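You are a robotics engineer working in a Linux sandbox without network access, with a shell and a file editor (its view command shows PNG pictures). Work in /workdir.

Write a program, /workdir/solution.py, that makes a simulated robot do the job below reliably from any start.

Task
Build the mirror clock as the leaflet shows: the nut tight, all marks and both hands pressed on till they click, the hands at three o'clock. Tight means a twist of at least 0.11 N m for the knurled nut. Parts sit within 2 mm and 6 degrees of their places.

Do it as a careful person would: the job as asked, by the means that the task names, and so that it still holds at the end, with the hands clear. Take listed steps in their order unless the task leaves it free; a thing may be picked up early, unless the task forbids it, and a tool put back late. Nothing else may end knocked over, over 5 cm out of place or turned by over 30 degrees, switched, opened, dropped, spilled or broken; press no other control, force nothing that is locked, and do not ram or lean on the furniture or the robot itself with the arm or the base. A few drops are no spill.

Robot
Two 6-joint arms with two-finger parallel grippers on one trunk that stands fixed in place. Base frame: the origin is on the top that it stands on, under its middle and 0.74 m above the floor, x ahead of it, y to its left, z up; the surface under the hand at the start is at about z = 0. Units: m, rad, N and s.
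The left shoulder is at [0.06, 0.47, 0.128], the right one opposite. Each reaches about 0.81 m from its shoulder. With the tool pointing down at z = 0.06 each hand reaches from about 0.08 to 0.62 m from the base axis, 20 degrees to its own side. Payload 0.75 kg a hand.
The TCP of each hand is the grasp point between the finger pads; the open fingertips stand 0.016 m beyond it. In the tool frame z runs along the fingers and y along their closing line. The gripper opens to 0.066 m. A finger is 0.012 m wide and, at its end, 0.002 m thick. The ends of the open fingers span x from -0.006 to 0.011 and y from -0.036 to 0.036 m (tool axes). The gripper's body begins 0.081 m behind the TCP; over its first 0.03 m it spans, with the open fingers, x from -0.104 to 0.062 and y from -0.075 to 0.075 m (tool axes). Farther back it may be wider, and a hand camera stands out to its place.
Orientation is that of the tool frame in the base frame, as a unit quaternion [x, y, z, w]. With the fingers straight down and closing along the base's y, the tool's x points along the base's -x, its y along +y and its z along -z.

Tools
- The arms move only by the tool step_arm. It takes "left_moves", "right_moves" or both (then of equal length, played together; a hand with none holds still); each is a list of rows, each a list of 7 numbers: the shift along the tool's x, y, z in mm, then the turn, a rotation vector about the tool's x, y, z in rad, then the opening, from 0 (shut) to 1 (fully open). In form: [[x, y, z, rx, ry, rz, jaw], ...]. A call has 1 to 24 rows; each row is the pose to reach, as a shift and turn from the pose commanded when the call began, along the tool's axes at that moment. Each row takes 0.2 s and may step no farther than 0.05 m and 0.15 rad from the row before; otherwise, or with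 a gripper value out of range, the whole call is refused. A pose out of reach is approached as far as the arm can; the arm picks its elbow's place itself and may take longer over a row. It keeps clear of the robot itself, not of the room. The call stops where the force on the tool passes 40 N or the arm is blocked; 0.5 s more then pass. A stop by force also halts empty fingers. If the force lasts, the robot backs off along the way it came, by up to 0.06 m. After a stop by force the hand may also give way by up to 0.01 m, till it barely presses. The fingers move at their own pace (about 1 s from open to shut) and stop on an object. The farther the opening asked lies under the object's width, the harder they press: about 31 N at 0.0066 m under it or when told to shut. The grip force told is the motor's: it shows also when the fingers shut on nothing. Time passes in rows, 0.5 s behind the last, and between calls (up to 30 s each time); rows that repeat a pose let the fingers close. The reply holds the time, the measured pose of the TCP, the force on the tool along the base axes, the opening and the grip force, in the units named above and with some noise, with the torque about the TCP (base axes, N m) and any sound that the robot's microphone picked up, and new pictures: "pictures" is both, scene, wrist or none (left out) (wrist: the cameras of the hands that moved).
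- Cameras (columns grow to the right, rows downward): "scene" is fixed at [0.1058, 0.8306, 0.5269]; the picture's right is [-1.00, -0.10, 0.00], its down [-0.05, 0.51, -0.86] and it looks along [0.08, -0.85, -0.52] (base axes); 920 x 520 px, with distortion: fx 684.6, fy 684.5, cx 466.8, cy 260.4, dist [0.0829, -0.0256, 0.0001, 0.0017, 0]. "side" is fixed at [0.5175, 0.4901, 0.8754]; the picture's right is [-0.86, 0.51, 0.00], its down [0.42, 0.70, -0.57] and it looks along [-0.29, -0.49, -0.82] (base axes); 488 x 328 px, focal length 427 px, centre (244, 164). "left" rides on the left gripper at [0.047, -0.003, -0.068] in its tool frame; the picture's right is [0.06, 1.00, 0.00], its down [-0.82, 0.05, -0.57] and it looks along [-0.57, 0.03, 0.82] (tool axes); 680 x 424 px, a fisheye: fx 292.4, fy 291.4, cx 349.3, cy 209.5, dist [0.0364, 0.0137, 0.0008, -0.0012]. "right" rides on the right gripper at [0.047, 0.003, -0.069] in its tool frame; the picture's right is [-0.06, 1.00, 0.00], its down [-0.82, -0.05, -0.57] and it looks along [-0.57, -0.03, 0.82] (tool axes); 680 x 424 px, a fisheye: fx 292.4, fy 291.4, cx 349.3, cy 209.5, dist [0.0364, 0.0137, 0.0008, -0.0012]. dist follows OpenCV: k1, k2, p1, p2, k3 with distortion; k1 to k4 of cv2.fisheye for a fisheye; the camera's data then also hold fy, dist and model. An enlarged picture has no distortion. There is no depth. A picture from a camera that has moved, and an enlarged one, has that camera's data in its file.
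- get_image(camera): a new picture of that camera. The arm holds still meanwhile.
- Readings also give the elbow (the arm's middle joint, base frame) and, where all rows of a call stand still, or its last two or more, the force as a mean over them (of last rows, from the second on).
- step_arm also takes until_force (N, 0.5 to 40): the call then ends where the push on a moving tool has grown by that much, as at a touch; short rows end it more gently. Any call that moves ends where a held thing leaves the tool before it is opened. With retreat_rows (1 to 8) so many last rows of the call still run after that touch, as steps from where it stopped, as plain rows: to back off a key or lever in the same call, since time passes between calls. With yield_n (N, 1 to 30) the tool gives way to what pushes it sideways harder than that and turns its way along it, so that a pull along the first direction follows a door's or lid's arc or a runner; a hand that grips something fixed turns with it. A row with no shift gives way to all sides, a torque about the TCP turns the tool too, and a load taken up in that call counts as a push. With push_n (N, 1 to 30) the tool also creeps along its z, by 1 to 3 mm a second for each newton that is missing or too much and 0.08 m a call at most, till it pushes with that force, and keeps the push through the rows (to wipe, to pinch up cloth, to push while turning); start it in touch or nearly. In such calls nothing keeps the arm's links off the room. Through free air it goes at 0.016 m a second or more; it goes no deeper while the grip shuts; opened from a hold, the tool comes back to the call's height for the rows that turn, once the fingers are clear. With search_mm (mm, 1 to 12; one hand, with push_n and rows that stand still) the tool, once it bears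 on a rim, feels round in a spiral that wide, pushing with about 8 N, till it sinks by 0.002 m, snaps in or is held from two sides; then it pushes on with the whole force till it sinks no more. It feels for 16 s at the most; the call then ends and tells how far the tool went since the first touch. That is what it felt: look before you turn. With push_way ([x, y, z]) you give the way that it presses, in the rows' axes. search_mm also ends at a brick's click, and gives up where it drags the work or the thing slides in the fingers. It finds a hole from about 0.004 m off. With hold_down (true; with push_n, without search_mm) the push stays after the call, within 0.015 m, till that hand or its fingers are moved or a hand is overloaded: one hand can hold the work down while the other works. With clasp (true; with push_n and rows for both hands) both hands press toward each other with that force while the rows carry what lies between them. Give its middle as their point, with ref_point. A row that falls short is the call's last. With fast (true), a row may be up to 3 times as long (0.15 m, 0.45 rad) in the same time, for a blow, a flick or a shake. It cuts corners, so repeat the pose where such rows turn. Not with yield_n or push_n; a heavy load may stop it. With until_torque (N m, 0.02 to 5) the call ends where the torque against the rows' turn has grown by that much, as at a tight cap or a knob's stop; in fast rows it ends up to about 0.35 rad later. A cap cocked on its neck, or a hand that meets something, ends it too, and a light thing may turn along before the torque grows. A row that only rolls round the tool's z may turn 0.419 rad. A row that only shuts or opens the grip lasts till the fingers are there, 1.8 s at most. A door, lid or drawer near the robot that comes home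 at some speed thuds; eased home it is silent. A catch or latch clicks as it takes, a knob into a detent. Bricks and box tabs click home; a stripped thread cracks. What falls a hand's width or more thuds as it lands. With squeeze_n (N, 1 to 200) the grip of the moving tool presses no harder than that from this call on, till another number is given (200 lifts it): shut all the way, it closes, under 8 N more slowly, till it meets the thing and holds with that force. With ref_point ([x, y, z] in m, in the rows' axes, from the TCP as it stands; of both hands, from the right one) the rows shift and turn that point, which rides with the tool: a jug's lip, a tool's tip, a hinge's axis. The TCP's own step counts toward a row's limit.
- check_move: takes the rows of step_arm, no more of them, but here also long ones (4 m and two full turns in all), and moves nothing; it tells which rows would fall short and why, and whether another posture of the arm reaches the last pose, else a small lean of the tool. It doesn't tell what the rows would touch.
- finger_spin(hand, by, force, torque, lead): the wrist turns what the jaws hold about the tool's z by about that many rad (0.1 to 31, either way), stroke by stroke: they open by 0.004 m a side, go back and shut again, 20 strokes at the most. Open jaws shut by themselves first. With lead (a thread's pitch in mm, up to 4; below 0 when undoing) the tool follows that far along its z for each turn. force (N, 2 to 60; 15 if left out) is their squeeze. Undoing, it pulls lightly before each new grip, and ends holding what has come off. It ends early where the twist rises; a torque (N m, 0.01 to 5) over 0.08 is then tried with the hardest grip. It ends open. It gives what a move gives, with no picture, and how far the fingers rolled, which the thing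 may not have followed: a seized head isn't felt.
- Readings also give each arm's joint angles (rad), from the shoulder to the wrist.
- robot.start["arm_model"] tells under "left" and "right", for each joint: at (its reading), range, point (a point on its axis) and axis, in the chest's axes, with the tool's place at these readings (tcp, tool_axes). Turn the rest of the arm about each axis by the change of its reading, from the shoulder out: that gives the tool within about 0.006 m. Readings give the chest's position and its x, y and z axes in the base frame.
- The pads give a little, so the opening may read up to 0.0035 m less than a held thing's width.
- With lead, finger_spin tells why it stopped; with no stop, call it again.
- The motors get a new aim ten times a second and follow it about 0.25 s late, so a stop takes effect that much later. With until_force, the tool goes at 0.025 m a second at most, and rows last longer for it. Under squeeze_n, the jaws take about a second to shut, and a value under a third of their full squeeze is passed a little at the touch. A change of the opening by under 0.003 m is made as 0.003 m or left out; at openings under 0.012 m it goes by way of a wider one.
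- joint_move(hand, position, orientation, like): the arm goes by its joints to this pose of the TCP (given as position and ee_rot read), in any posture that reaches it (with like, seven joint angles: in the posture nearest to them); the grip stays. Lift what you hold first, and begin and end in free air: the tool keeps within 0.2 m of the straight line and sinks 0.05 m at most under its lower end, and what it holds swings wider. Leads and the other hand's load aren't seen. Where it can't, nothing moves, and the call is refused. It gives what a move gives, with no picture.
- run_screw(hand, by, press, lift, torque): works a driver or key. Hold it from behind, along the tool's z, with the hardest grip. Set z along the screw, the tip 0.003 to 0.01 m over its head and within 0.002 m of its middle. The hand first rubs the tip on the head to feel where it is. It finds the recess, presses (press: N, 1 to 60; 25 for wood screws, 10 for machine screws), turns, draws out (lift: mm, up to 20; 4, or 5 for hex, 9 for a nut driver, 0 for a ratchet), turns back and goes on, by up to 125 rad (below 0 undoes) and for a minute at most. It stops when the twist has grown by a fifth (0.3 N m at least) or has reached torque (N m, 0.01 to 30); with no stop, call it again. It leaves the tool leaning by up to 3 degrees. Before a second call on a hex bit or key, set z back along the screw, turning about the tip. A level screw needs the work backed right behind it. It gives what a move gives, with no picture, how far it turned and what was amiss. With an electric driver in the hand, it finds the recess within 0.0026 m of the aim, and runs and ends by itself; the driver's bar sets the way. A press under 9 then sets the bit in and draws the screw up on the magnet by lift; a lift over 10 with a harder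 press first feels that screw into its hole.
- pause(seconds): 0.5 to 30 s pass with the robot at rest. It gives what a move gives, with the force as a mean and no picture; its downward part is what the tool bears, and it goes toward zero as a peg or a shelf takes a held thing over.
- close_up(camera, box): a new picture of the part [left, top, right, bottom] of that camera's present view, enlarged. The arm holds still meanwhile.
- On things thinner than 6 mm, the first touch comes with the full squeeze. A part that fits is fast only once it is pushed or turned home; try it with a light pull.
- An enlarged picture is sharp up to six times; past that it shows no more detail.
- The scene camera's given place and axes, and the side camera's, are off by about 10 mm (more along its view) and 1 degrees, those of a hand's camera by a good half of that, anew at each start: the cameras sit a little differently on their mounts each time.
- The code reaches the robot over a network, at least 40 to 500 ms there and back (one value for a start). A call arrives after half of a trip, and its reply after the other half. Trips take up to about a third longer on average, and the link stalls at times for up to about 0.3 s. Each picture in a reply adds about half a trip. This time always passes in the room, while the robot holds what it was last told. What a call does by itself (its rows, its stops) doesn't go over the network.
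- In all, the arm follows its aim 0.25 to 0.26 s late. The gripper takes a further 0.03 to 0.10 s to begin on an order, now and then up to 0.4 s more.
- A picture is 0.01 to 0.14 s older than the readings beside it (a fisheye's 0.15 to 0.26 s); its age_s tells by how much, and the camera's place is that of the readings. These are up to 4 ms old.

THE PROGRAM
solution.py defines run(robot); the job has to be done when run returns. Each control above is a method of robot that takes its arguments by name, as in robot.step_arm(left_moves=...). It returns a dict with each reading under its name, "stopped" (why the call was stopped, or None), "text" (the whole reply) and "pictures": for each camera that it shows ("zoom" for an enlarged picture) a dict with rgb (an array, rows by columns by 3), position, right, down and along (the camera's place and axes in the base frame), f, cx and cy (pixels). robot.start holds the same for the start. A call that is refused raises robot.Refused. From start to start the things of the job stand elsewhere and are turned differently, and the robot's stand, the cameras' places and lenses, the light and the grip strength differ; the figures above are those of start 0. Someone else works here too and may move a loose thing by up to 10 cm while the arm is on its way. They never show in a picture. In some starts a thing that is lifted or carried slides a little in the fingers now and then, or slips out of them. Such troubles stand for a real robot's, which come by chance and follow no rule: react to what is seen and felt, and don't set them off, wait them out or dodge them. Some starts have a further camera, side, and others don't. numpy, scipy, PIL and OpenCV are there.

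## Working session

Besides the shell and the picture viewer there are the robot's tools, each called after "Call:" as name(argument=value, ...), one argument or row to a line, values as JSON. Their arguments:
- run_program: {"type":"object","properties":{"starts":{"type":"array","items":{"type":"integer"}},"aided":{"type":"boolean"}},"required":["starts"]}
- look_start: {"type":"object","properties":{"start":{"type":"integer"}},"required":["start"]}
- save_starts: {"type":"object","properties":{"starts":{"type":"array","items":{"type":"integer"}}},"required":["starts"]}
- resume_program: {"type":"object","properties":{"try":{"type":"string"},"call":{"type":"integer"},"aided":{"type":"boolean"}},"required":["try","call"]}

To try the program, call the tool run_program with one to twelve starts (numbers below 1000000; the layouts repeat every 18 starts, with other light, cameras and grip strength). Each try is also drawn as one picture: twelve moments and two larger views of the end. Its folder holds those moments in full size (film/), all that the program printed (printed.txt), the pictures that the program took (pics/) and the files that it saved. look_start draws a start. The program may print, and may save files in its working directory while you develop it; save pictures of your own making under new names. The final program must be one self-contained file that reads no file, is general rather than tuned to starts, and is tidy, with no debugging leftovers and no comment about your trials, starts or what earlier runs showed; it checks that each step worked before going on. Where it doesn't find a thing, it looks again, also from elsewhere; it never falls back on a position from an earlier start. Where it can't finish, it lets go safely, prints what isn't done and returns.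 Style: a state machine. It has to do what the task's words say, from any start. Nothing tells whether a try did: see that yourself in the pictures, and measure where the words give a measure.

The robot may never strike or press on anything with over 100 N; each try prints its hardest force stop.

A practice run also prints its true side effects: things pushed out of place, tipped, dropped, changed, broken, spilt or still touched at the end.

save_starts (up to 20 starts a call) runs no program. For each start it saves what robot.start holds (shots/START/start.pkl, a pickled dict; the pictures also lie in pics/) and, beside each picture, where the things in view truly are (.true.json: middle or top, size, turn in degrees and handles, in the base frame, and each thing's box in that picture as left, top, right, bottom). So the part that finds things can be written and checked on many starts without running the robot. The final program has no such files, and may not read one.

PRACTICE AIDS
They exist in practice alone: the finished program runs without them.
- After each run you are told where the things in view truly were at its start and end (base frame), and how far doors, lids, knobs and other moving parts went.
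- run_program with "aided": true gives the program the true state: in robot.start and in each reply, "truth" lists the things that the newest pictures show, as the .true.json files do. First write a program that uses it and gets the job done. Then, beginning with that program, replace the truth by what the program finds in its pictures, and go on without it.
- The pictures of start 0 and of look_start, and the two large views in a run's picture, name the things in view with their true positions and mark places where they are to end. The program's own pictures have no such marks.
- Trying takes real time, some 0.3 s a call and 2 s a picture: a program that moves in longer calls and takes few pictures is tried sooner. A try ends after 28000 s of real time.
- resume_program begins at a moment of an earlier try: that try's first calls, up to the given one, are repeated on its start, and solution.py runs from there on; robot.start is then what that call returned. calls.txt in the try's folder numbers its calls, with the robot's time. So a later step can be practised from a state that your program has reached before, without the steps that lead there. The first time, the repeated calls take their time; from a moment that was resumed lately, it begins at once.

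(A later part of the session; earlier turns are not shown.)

View /workdir/runs/002_start0/pics/001_zoom.png

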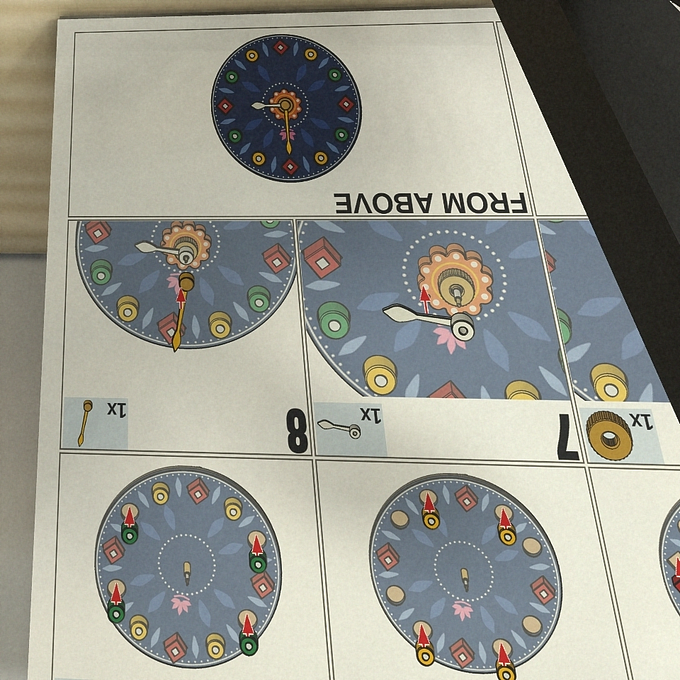

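View /workdir/runs/002_start0/pics/002_zoom.png

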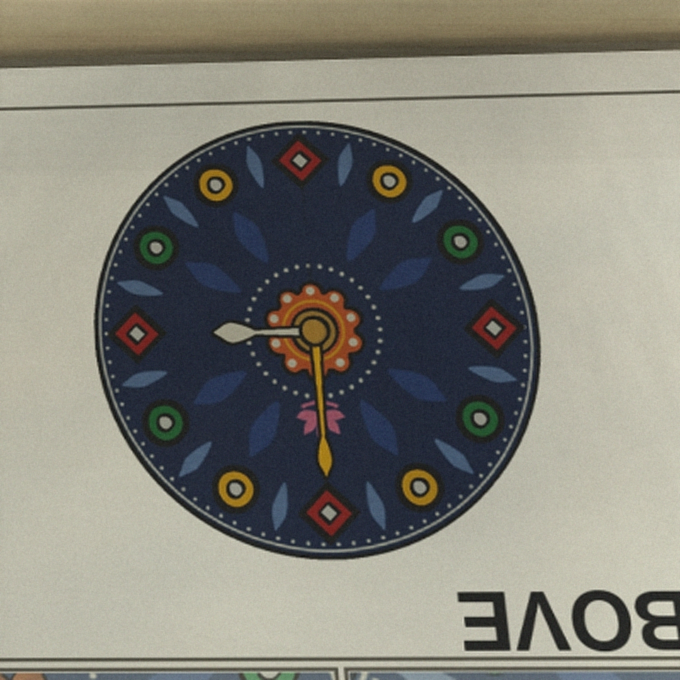

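View /workdir/runs/002_start0/pics/005_zoom.png

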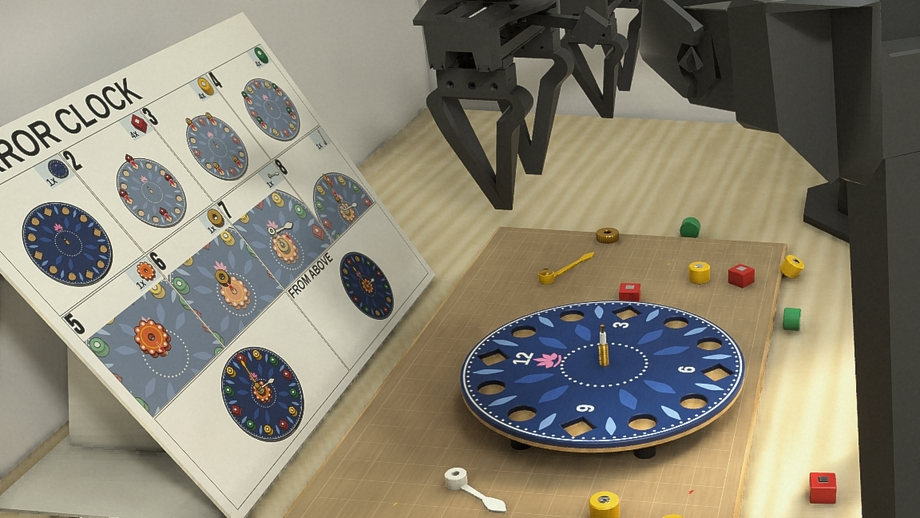

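View /workdir/runs/002_start0/pics/010_zoom.png

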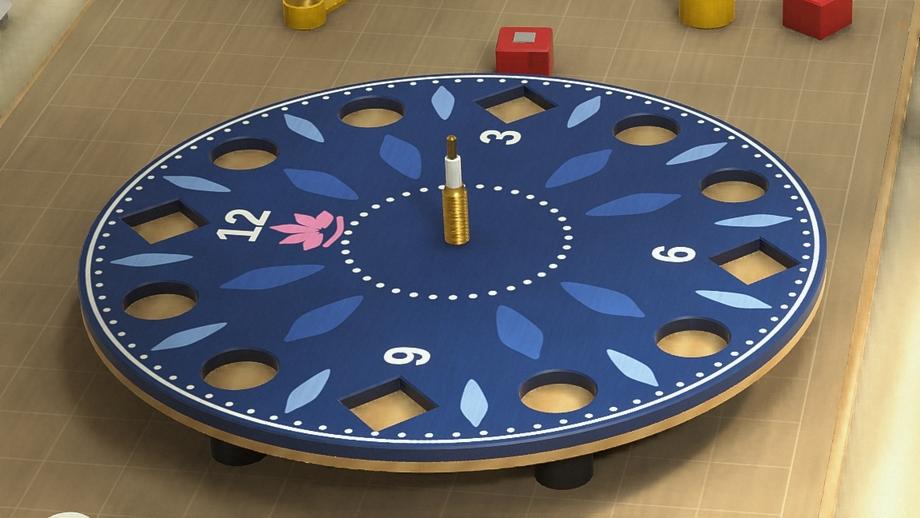

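View /workdir/runs/002_start0/pics/011_zoom.png

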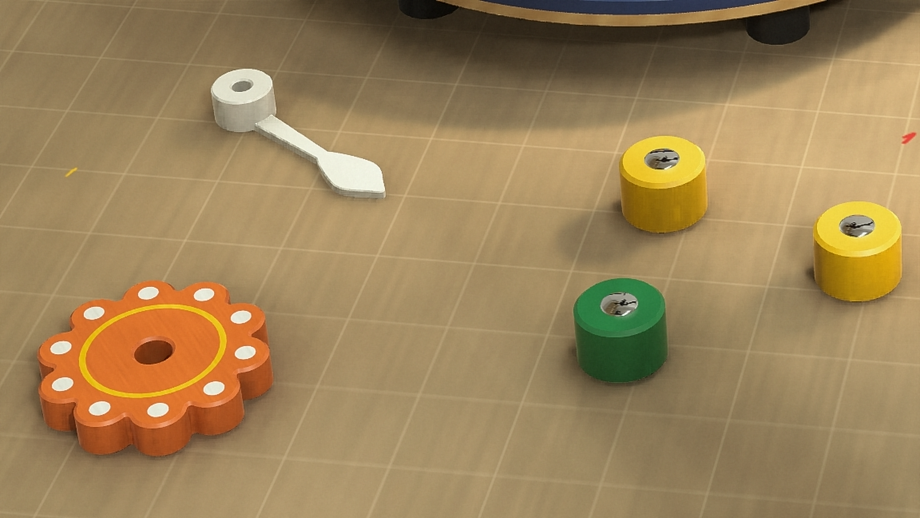

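```bash
cd /workdir
cat > solution.py <<'E'
import numpy as np, pickle, os, time
from scipy.spatial.transform import Rotation as Rot
LOG=[]
def rz(a): return Rot.from_rotvec([0,0,a]).as_matrix()
DOWN=np.diag([-1.,1,-1])
class Arm:
    def __init__(s,robot,name):
        s.r=robot; s.n=name
        s.p=np.array(robot.start[name+'_position']); s.R=Rot.from_quat(robot.start[name+'_ee_rot']).as_matrix(); s.jaw=1.
    def move(s,p,R,jaw=None,step=0.03,hold=0,**kw):
        if jaw is not None: s.jaw=jaw
        d=s.R.T@(np.array(p)-s.p); w=Rot.from_matrix(s.R.T@R).as_rotvec()
        n=int(max(1,np.ceil(np.linalg.norm(d)/step),np.ceil(np.linalg.norm(w)/0.13)))
        rows=[[*(d*1000*k/n),*(w*k/n),s.jaw] for k in range(1,n+1)]
        rows+=[rows[-1]]*hold
        r=s.r.step_arm(**{s.n+'_moves':[[float(x) for x in q] for q in rows]},**kw)
        s.p=np.array(p,float); s.R=R
        pm=np.array(r[s.n+'_position']); Rm=Rot.from_quat(r[s.n+'_ee_rot']).as_matrix()
        print('cmd',np.round(s.p,4),'err mm',np.round((pm-s.p)*1000,1),'rot deg',np.round(np.degrees(Rot.from_matrix(Rm@s.R.T).as_rotvec()),2),'F',r[s.n+'_ft_force'],r['stopped'],r['time_s'])
        LOG.append(r)
        return r
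def run(robot):
    print(os.getcwd(), os.listdir('.'))
    L=Arm(robot,'left'); Rr=Arm(robot,'right')
    r=Rr.move([0.25,-0.3,0.25],DOWN); print(r['text']); print(r.keys())
    t=time.time()
    for p,a in [([0.36,0.05,0.2],0),([0.36,0.02,0.14],0),([0.33,0.03,0.12],-0.8),([0.3,0.05,0.1],-1.2),([0.3,0.09,0.07],-1.2)]:
        r=L.move(p,rz(a)@DOWN,hold=2)
        r=robot.get_image(camera='left'); LOG.append(r)
        print(time.time()-t)
    print(r['text'],r.keys())
    r=robot.close_up(camera='left',box=[250,100,450,300]); LOG.append(r)
    print(r['text'],r.keys(),{k:(v.shape if k=='rgb' else v) for k,v in r['pictures']['zoom'].items()})
    r=robot.close_up(camera='left',box=[100,0,600,424]); LOG.append(r)
    print(r['text'],r.keys(),{k:(v.shape if k=='rgb' else v) for k,v in r['pictures']['zoom'].items()})
    for k in range(8):
        L.move(L.p+[0.001,0,0],L.R)
    for k in range(8):
        L.move(L.p+[-0.001,0,0],L.R)
    for k in range(8):
        L.move(L.p+[0,0.001,0],L.R)
    for k in range(8):
        L.move(L.p+[0,-0.001,0],L.R)
    for k in range(8):
        L.move(L.p+[0,0,0.001],L.R)
    for k in range(8):
        L.move(L.p+[0,0,-0.001],L.R)
    r=robot.pause(seconds=3); print(r['text'])
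    for j in [0.7,0.4,0.2,0.0,1.0]:
        r=L.move(L.p,L.R,jaw=j,hold=3,pictures='wrist'); print(r['left_width'],r['left_gripper_force']); 
    r=robot.check_move(left_moves=[[0,0,-50,0,0,0,1],[0,-300,-50,0,0,0,1]]); print(r)
    pickle.dump(LOG,open('log.pkl','wb'))
E
```

```text
(no output)
```

Call:
run_program(
  starts=[0],
)

```text
start 0: the program ran to its end; ended at 68 s after 68 calls; force stops 0; side effects: none; picture: runs/003_start0/film.png
truly, at the start (base frame, m): centre rosette middle [0.378, 0.243, 0.013], turned -49.0 degrees; yellow round mark middle [0.259, -0.241, 0.016], turned -152.0 degrees; green round mark middle [0.287, -0.365, 0.011], turned -179.0 degrees; red diamond mark middle [0.32, -0.182, 0.016], turned -39.0 degrees; green round mark middle [0.157, -0.161, 0.011], turned -91.0 degrees; yellow round mark middle [0.165, -0.278, 0.012], turned -74.0 degrees; red diamond mark middle [0.215, -0.24, 0.016], turned 12.0 degrees; yellow round mark middle [0.272, 0.162, 0.016], turned 29.0 degrees; green round mark middle [0.27, 0.22, 0.016], turned 46.0 degrees; red diamond mark middle [0.158, 0.359, 0.008], turned -61.0 degrees; green round mark middle [0.117, 0.213, 0.008], turned 60.0 degrees; yellow round mark middle [0.218, 0.183, 0.016], turned 1.0 degrees; red diamond mark middle [0.115, 0.106, 0.008], turned -130.0 degrees; knurled nut middle [0.374, -0.329, 0.013], turned 102.0 degrees; hour hand middle [0.372, 0.149, 0.013], turned 147.0 degrees; minute hand middle [0.399, -0.248, 0.015], turned 155.0 degrees
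truly, at the end (base frame, m): centre rosette middle [0.378, 0.243, 0.013], turned -49.0 degrees; yellow round mark middle [0.259, -0.241, 0.016], turned -152.0 degrees; green round mark middle [0.287, -0.365, 0.011], turned -179.0 degrees; red diamond mark middle [0.32, -0.182, 0.016], turned -39.0 degrees; green round mark middle [0.157, -0.161, 0.011], turned -91.0 degrees; yellow round mark middle [0.165, -0.278, 0.012], turned -74.0 degrees; red diamond mark middle [0.215, -0.24, 0.016], turned 12.0 degrees; yellow round mark middle [0.272, 0.162, 0.016], turned 29.0 degrees; green round mark middle [0.27, 0.22, 0.016], turned 46.0 degrees; red diamond mark middle [0.158, 0.359, 0.008], turned -61.0 degrees; green round mark middle [0.117, 0.213, 0.008], turned 60.0 degrees; yellow round mark middle [0.218, 0.183, 0.016], turned 1.0 degrees; red diamond mark middle [0.115, 0.106, 0.008], turned -130.0 degrees; knurled nut middle [0.374, -0.329, 0.013], turned 102.0 degrees; hour hand middle [0.372, 0.149, 0.013], turned 147.0 degrees; minute hand middle [0.399, -0.248, 0.015], turned 155.0 degrees
, -2.1] None 49.3
cmd [0.3   0.09  0.075] err mm [ 0.8  2.3 -2.4] rot deg [ 0.61  0.28 -0.06] F [1.0, 0.3, -0.9] None 50.2
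cmd [0.3   0.09  0.074] err mm [ 1.3  1.2 -1.3] rot deg [ 0.22  0.12 -0.06] F [2.0, -2.9, 0.4] None 51.1
cmd [0.3   0.09  0.073] err mm [ 1.5  0.9 -0.3] rot deg [ 0.16  0.03 -0.06] F [0.3, -0.5, 0.8] None 51.9
cmd [0.3   0.09  0.072] err mm [2.1 0.4 0.3] rot deg [ 0.16  0.03 -0.06] F [-0.4, 1.7, 0.9] None 52.8
cmd [0.3   0.09  0.071] err mm [ 2.4 -0.1  1.3] rot deg [-0.06 -0.09 -0.06] F [0.9, -0.6, 1.6] None 53.6
cmd [0.3  0.09 0.07] err mm [ 2.2 -0.5  2.3] rot deg [-0.13 -0.19 -0.06] F [0.2, 0.3, 2.5] None 54.5
time_s: 58.1
left_position: [0.302, 0.0896, 0.0718]
left_ee_rot: [0.565, 0.825, 0.0, 0.002]
left_ft_force: [-0.6, 1.1, 1.9]
left_mean force: [-0.8, 1.58, 1.79]
left_torque: [0.07, 0.04, -0.06]
left_width: 0.066
left_gripper_force: 0.0
left_joint angles: [1.004, 0.398, 0.0, 1.548, -0.002, 1.194, -0.197]
left_elbow: [0.1521, 0.326, 0.3821]
right_position: [0.2499, -0.3011, 0.2517]
right_ee_rot: [-0.002, 1.0, 0.004, 0.001]
right_ft_force: [1.4, 0.7, -0.1]
right_mean force: [0.75, 0.92, 0.12]
right_torque: [-0.03, -0.02, -0.04]
right_width: 0.066
right_gripper_force: 0.1
right_joint angles: [0.723, -0.347, 0.0, 1.848, 0.005, 1.635, 0.717]
right_elbow: [0.0251, -0.501, 0.4299]
chest position: [0.0001, 0.0, 0.128]
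chest axes: [[1.0, 0.0, 0.0], [0.0, 1.0, 0.0], [0.0, 0.0, 1.0]]
cmd [0.3  0.09 0.07] err mm [ 2.1 -0.4  2. ] rot deg [-0.06 -0.09 -0.06] F [-0.2, 0.0, 1.9] None 59.8
0.046 0.0
cmd [0.3  0.09 0.07] err mm [ 2.  -0.3  1.8] rot deg [-0.06 -0.09 -0.06] F [-0.9, -0.3, 1.6] None 61.7
0.026 0.0
cmd [0.3  0.09 0.07] err mm [ 2.  -0.3  1.6] rot deg [-0.06 -0.09 -0.06] F [0.1, 0.3, 1.2] None 63.5
0.0131 0.0
cmd [0.3  0.09 0.07] err mm [ 2.1 -0.1  1.3] rot deg [-0.06 -0.09 -0.06] F [0.2, 0.2, 1.0] None 65.2
0.0 24.5
cmd [0.3  0.09 0.07] err mm [2.  0.  1.1] rot deg [-0.06 -0.09 -0.06] F [0.5, 0.2, 1.4] None 67.6
0.066 0.1
{'stopped': None, 'text': "left hand would fall short: row 2 (row 2: the arm would meet the robot's body; short by 0.042 m and 0.0 rad; no clear posture reaches the last pose from here; it does with the tool turned by [0.105, 0.244, 0.0] rad about the base axes)", 'left hand would fall short': "row 2 (row 2: the arm would meet the robot's body; short by 0.042 m and 0.0 rad; no clear posture reaches the last pose from here; it does with the tool turned by [0.105, 0.244, 0.0] rad about the base axes)", 'pictures': {}}
```

```bash
cd /workdir; grep -v "^left_\|^right_\|^chest" runs/003_start0/printed.txt | cut -c1-420 | head -90; ls runs/003_start0 runs/003_start0/pics
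```

```text
/workdir/runs/003_start0 ['.link', 'solution.py', 'printed.txt', 'pics']
cmd [ 0.25 -0.3   0.25] err mm [2.  1.7 2.7] rot deg [ 0.46 -0.34  0.23] F [4.4, 6.8, 3.8] None 1.8
time_s: 1.8
right joints allow a turn about the tool's z of: [2.269, -3.665]
dict_keys(['stopped', 'text', 'time_s', 'left_position', 'left_ee_rot', 'left_ft_force', 'left_torque', 'left_width', 'left_gripper_force', 'left_joint angles', 'left_elbow', 'right_position', 'right_ee_rot', 'right_ft_force', 'right_torque', 'right_width', 'right_gripper_force', 'right_joint angles', 'right_elbow', "right joints allow a turn about the tool's z of", 'chest position', 'chest axes', 'pictures'])
cmd [0.36 0.05 0.2 ] err mm [1.1 1.9 0.5] rot deg [ 0.23  0.23 -0.34] F [-10.9, 14.9, -6.7] None 3.9
6.174692869186401
cmd [0.36 0.02 0.14] err mm [3.3 0.9 4.1] rot deg [-0.34 -0.23 -0.34] F [1.6, -0.5, 3.9] None 5.8
13.28903341293335
cmd [0.33 0.03 0.12] err mm [ 3.4 -0.2 -9.8] rot deg [0.95 0.47 0.55] F [4.1, -6.6, -1.7] None 8.5
21.110113382339478
cmd [0.3  0.05 0.1 ] err mm [ 4.4  0.5 -8.7] rot deg [0.9  0.5  0.61] F [8.6, -12.9, 0.9] None 10.6
28.35272979736328
cmd [0.3  0.09 0.07] err mm [ 1.2 -1.1 -4.5] rot deg [0.67 0.37 0.2 ] F [6.6, -10.7, -1.2] None 12.3
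34.31588840484619
taken dict_keys(['stopped', 'text', 'taken', 'pictures'])
3.14 times; it has an f, cx and cy of its own dict_keys(['stopped', 'text', '3.14 times; it has an f, cx and cy of its own', 'pictures']) {'position': array([0.2816, 0.132 , 0.1342]), 'right': array([ 9.066e-01,  4.220e-01, -1.000e-04]), 'down': array([ 0.3486, -0.7487,  0.5639]), 'along': array([ 0.2379, -0.5112, -0.8258]), 'f': 918.0, 'cx': 337.4, 'cy': 374.5, 'age_s': 0.212, 'rgb': (680, 680, 3)}
0.85 times; it has an f, cx and cy of its own dict_keys(['stopped', 'text', '0.85 times; it has an f, cx and cy of its own', 'pictures']) {'position': array([0.2816, 0.132 , 0.1342]), 'right': array([ 9.066e-01,  4.220e-01, -1.000e-04]), 'down': array([ 0.3486, -0.7487,  0.5639]), 'along': array([ 0.2379, -0.5112, -0.8258]), 'f': 247.8, 'cx': 338.2, 'cy': 334.7, 'age_s': 0.186, 'rgb': (680, 680, 3)}
cmd [0.301 0.09  0.07 ] err mm [ 0.3 -1.1 -4.4] rot deg [0.67 0.37 0.1 ] F [6.3, -10.9, -1.8] None 13.9
cmd [0.302 0.09  0.07 ] err mm [-0.6 -1.  -4.4] rot deg [0.67 0.37 0.1 ] F [3.3, -6.7, -1.7] None 14.8
cmd [0.303 0.09  0.07 ] err mm [-0.5 -0.3 -4.3] rot deg [0.67 0.37 0.1 ] F [2.5, -5.0, -1.8] None 15.6
cmd [0.304 0.09  0.07 ] err mm [-1.5 -0.3 -4.2] rot deg [0.61 0.28 0.1 ] F [1.1, -4.3, -1.6] None 16.4
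cmd [0.305 0.09  0.07 ] err mm [-2.7  0.1 -3.9] rot deg [0.67 0.37 0.1 ] F [-2.8, 2.8, -3.1] None 17.3
cmd [0.306 0.09  0.07 ] err mm [-2.8  0.8 -3.8] rot deg [0.67 0.37 0.1 ] F [-1.7, 1.8, -1.6] None 18.2
cmd [0.307 0.09  0.07 ] err mm [-3.6  0.6 -3.5] rot deg [0.67 0.37 0.1 ] F [-4.2, 4.3, -2.9] None 19.0
cmd [0.308 0.09  0.07 ] err mm [-3.3  0.1 -2.3] rot deg [0.51 0.34 0.1 ] F [-4.1, 4.5, -2.3] None 19.9
cmd [0.307 0.09  0.07 ] err mm [-1.5  0.5 -2.2] rot deg [0.45 0.25 0.1 ] F [-2.5, 2.4, -1.0] None 20.8
cmd [0.306 0.09  0.07 ] err mm [-0.4  0.3 -2.1] rot deg [0.45 0.25 0.1 ] F [-0.1, 0.8, -1.0] None 21.6
cmd [0.305 0.09  0.07 ] err mm [ 0.7  0.2 -2. ] rot deg [0.29 0.22 0.1 ] F [1.3, -1.1, -0.7] None 22.5
cmd [0.304 0.09  0.07 ] err mm [ 1.7  0.1 -2. ] rot deg [0.29 0.22 0.1 ] F [2.7, -2.5, -0.3] None 23.4
cmd [0.303 0.09  0.07 ] err mm [ 2.7 -0.7 -2.4] rot deg [0.16 0.03 0.1 ] F [5.1, -6.5, 0.3] None 24.3
cmd [0.302 0.09  0.07 ] err mm [ 2.5 -0.3 -3. ] rot deg [ 0.32  0.06 -0.06] F [6.0, -7.9, 0.2] None 25.2
cmd [0.301 0.09  0.07 ] err mm [ 3.4 -0.2 -3. ] rot deg [ 0.38  0.15 -0.06] F [6.5, -7.2, -0.2] None 26.0
cmd [0.3  0.09 0.07] err mm [ 3.   0.  -3.8] rot deg [ 0.45  0.25 -0.06] F [6.6, -8.6, -0.7] None 26.9
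cmd [0.3   0.091 0.07 ] err mm [ 2.7 -0.9 -4.2] rot deg [ 0.51  0.34 -0.06] F [6.4, -8.8, -1.7] None 27.8
cmd [0.3   0.092 0.07 ] err mm [ 1.7 -0.6 -5.2] rot deg [ 0.67  0.37 -0.06] F [5.8, -9.4, -2.9] None 28.7
cmd [0.3   0.093 0.07 ] err mm [ 1.3 -1.  -5.8] rot deg [ 0.67  0.37 -0.06] F [6.4, -10.8, -0.9] None 29.5
cmd [0.3   0.094 0.07 ] err mm [ 0.9 -0.8 -5.3] rot deg [ 0.67  0.37 -0.06] F [6.6, -10.9, -1.3] None 30.4
cmd [0.3   0.095 0.07 ] err mm [ 0.2 -1.3 -5.8] rot deg [ 0.67  0.37 -0.06] F [6.7, -10.5, -2.0] None 31.3
cmd [0.3   0.096 0.07 ] err mm [ 0.  -1.9 -6.2] rot deg [ 0.67  0.37 -0.06] F [6.8, -10.3, -1.4] None 32.2
cmd [0.3   0.097 0.07 ] err mm [-0.4 -2.3 -5.6] rot deg [ 0.67  0.37 -0.06] F [6.3, -10.3, -2.3] None 33.0
cmd [0.3   0.098 0.07 ] err mm [-1.  -2.3 -6.2] rot deg [ 0.67  0.37 -0.06] F [6.1, -10.3, -1.5] None 33.9
cmd [0.3   0.097 0.07 ] err mm [-0.8 -1.2 -6.2] rot deg [ 0.67  0.37 -0.06] F [4.7, -9.6, -1.7] None 34.7
cmd [0.3   0.096 0.07 ] err mm [-0.7 -0.1 -6.1] rot deg [ 0.67  0.37 -0.06] F [3.1, -7.6, -2.2] None 35.6
cmd [0.3   0.095 0.07 ] err mm [-0.7  0.9 -6. ] rot deg [ 0.67  0.37 -0.06] F [1.1, -2.9, -2.7] None 36.4
cmd [0.3   0.094 0.07 ] err mm [-1.   2.5 -6. ] rot deg [ 0.8   0.56 -0.06] F [-2.2, 2.9, -3.7] None 37.3
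cmd [0.3   0.093 0.07 ] err mm [ 0.   1.9 -4.2] rot deg [ 0.67  0.37 -0.06] F [-2.3, 6.3, -2.3] None 38.1
cmd [0.3   0.092 0.07 ] err mm [ 0.3  2.4 -2.8] rot deg [ 0.51  0.34 -0.06] F [-3.4, 5.9, -2.5] None 39.0
cmd [0.3   0.091 0.07 ] err mm [ 1.   2.2 -1.9] rot deg [ 0.29  0.22 -0.06] F [-2.9, 8.8, -1.9] None 39.9
cmd [0.3  0.09 0.07] err mm [ 1.2  2.7 -0.7] rot deg [ 0.38  0.15 -0.06] F [-3.9, 7.7, -1.2] None 40.7
cmd [0.3   0.09  0.071] err mm [ 1.6  2.1 -0.1] rot deg [ 0.32  0.06 -0.06] F [-3.8, 8.1, -0.8] None 41.6
cmd [0.3   0.09  0.072] err mm [ 1.4  2.2 -1. ] rot deg [ 0.38  0.15 -0.06] F [-3.1, 4.1, -1.9] None 42.5
cmd [0.3   0.09  0.073] err mm [ 1.4  2.1 -1.9] rot deg [ 0.38  0.15 -0.06] F [-2.7, 4.3, -1.5] None 43.3
cmd [0.3   0.09  0.074] err mm [ 1.   2.1 -2.4] rot deg [ 0.45  0.25 -0.06] F [-3.2, 7.3, -1.4] None 44.2
cmd [0.3   0.09  0.075] err mm [ 1.   2.1 -3.2] rot deg [ 0.45  0.25 -0.06] F [0.2, 1.8, -2.0] None 45.0
cmd [0.3   0.09  0.076] err mm [ 0.8  2.4 -4.1] rot deg [ 0.51  0.34 -0.06] F [-0.8, 1.8, -2.6] None 45.9
cmd [0.3   0.09  0.077] err mm [ 0.2  3.  -4.9] rot deg [ 0.67  0.37 -0.06] F [-1.4, 4.7, -3.1] None 46.8
cmd [0.3   0.09  0.078] err mm [ 0.2  2.9 -5.7] rot deg [ 0.67  0.37 -0.06] F [-2.1, 4.3, -3.3] None 47.6
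cmd [0.3   0.09  0.077] err mm [ 0.3  2.8 -4.6] rot deg [ 0.67  0.37 -0.06] F [-1.4, 3.0, -2.5] None 48.5
cmd [0.3   0.09  0.076] err mm [ 0.3  2.7 -3.4] rot deg [ 0.67  0.37 -0.06] F [-0.9, 2.4, -2.1] None 49.3
cmd [0.3   0.09  0.075] err mm [ 0.8  2.3 -2.4] rot deg [ 0.61  0.28 -0.06] F [1.0, 0.3, -0.9] None 50.2
cmd [0.3   0.09  0.074] err mm [ 1.3  1.2 -1.3] rot deg [ 0.22  0.12 -0.06] F [2.0, -2.9, 0.4] None 51.1
cmd [0.3   0.09  0.073] err mm [ 1.5  0.9 -0.3] rot deg [ 0.16  0.03 -0.06] F [0.3, -0.5, 0.8] None 51.9
cmd [0.3   0.09  0.072] err mm [2.1 0.4 0.3] rot deg [ 0.16  0.03 -0.06] F [-0.4, 1.7, 0.9] None 52.8
cmd [0.3   0.09  0.071] err mm [ 2.4 -0.1  1.3] rot deg [-0.06 -0.09 -0.06] F [0.9, -0.6, 1.6] None 53.6
cmd [0.3  0.09 0.07] err mm [ 2.2 -0.5  2.3] rot deg [-0.13 -0.19 -0.06] F [0.2, 0.3, 2.5] None 54.5
time_s: 58.1
cmd [0.3  0.09 0.07] err mm [ 2.1 -0.4  2. ] rot deg [-0.06 -0.09 -0.06] F [-0.2, 0.0, 1.9] None 59.8
0.046 0.0
cmd [0.3  0.09 0.07] err mm [ 2.  -0.3  1.8] rot deg [-0.06 -0.09 -0.06] F [-0.9, -0.3, 1.6] None 61.7
0.026 0.0
cmd [0.3  0.09 0.07] err mm [ 2.  -0.3  1.6] rot deg [-0.06 -0.09 -0.06] F [0.1, 0.3, 1.2] None 63.5
0.0131 0.0
cmd [0.3  0.09 0.07] err mm [ 2.1 -0.1  1.3] rot deg [-0.06 -0.09 -0.06] F [0.2, 0.2, 1.0] None 65.2
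0.0 24.5
cmd [0.3  0.09 0.07] err mm [2.  0.  1.1] rot deg [-0.06 -0.09 -0.06] F [0.5, 0.2, 1.4] None 67.6
0.066 0.1
{'stopped': None, 'text': "left hand would fall short: row 2 (row 2: the arm would meet the robot's body; short by 0.042 m and 0.0 rad; no clear posture reaches the last pose from here; it does with the tool turned by [0.105, 0.244, 0.0] rad about the base axes)", 'left hand would fall short': "row 2 (row 2: the arm would meet the robot's body; short by 0.042 m and 0.0 rad; no clear posture reaches the last pose from
runs/003_start0:
calls.txt
film
film.png
log.pkl
pics
printed.txt
solution.py

runs/003_start0/pics:
000_left.json
000_left.png
000_right.json
000_right.png
000_scene.json
000_scene.png
000_side.json
000_side.png
003_left.json
003_left.png
006_left.json
006_left.png
008_left.json
008_left.png
010_left.json
010_left.png
013_left.json
013_left.png
014_zoom.json
014_zoom.png
015_zoom.json
015_zoom.png
073_left.json
073_left.png
075_left.json
075_left.png
076_left.json
076_left.png
077_left.json
077_left.png
079_left.json
079_left.png
```

```bash
cd /workdir; cat > mont.py <<'E'
import sys,cv2,numpy as np
def mont(files,out,cols=3,w=680):
    ims=[]
    for f in files:
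        im=cv2.imread(f) if isinstance(f,str) else f.copy()
        im=cv2.resize(im,(w,int(round(w*im.shape[0]/im.shape[1]))),interpolation=cv2.INTER_AREA)
        if isinstance(f,str): cv2.putText(im,f.split('/')[-1][:-4],(3,16),0,0.55,(0,0,255),2)
        ims.append(im)
    rows=[]
    for i in range(0,len(ims),cols):
        r=ims[i:i+cols]; h=max(x.shape[0] for x in r)
        r=[np.pad(x,((0,h-x.shape[0]),(0,0),(0,0))) for x in r]
        while len(r)<cols: r.append(np.zeros_like(r[0]))
        rows.append(np.hstack(r))
    cv2.imwrite(out,np.vstack(rows))
if __name__=='__main__':
    mont(sys.argv[4:],sys.argv[1],int(sys.argv[2]),int(sys.argv[3]))
E
P=runs/003_start0/pics; python3 mont.py my/m.jpg 3 680 $P/003_left.png $P/006_left.png $P/008_left.png $P/010_left.png $P/013_left.png $P/073_left.png $P/075_left.png $P/076_left.png $P/077_left.png
```

```text
(no output)
```

View /workdir/my/m.jpg

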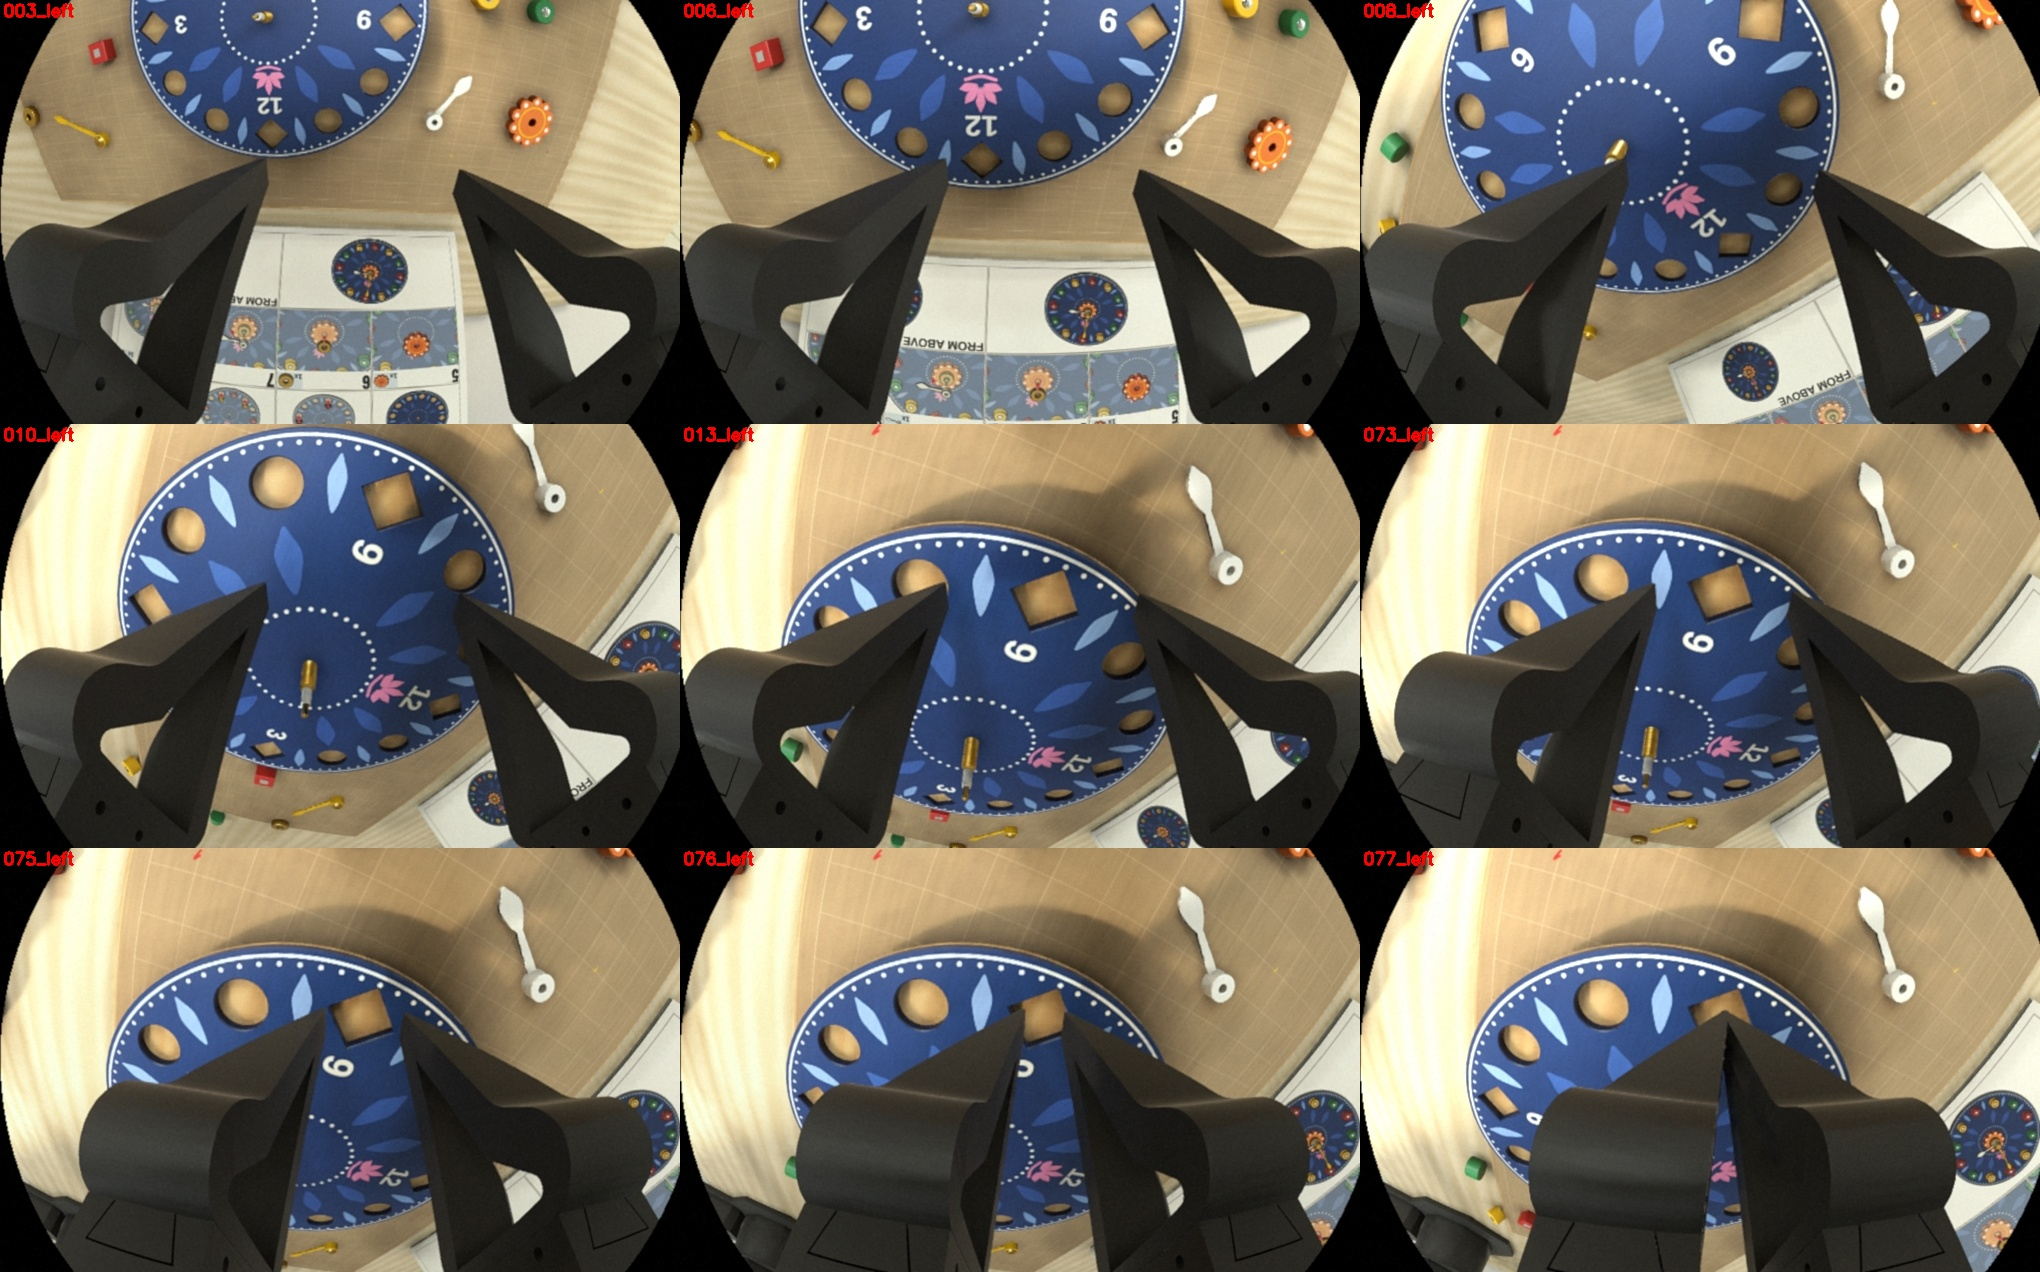

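View /workdir/runs/003_start0/film.png

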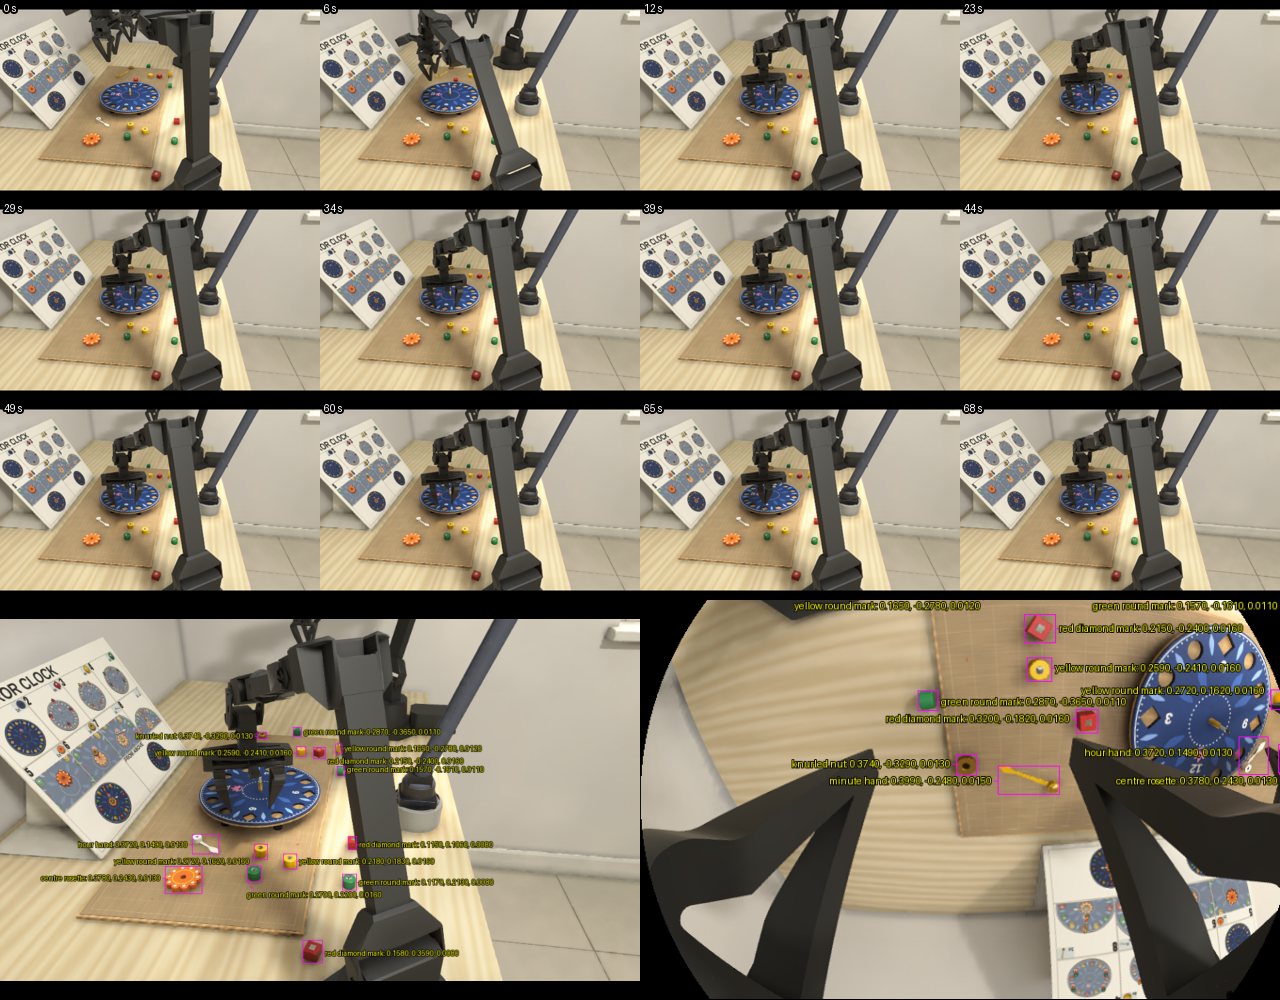

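```bash
cd /workdir; sed -n '1,/^def run/p' solution.py | head -n -1 > exp_base.py; cat exp_base.py > solution.py; cat >> solution.py <<'E'
def rx(a): return Rot.from_rotvec([a,0,0]).as_matrix()
def ry(a): return Rot.from_rotvec([0,a,0]).as_matrix()
def run(robot):
    L=Arm(robot,'left'); Rr=Arm(robot,'right')
    def T(name,f):
        t=time.time(); r=f(); print('TIME',name,round(time.time()-t,2), 'abs',round(time.time()%1000,1)); LOG.append(r); return r
    T('move',lambda:Rr.move([0.25,-0.3,0.25],DOWN))
    T('move',lambda:L.move([0.30,0.02,0.16],rz(-0.3)@DOWN@ry(0.35),hold=2))
    T('img',lambda:robot.get_image(camera='left'))
    T('img',lambda:robot.get_image(camera='left'))
    T('zoom',lambda:robot.close_up(camera='left',box=[170,0,530,300]))
    T('zoom',lambda:robot.close_up(camera='left',box=[300,50,420,170]))
    T('zoom',lambda:robot.close_up(camera='left',box=[300,50,420,110]))
    T('zoom',lambda:robot.close_up(camera='left',box=[300,50,420,70]))
    T('scene',lambda:robot.get_image(camera='scene'))
    T('scenezoom',lambda:robot.close_up(camera='scene',box=[330,200,420,270]))
    T('move',lambda:L.move([0.34,0.06,0.12],rz(-0.3)@DOWN,hold=2))
    T('zoom',lambda:robot.close_up(camera='left',box=[130,0,530,300]))
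    T('move',lambda:L.move([0.33,0.0,0.20],rz(-0.0)@DOWN@ry(-0.4),hold=2))
    T('img',lambda:robot.get_image(camera='left'))
    T('zoom',lambda:robot.close_up(camera='left',box=[220,100,500,400]))
    T('pause',lambda:robot.pause(seconds=5))
    pickle.dump(LOG,open('log.pkl','wb'))
E
```

```text
(no output)
```

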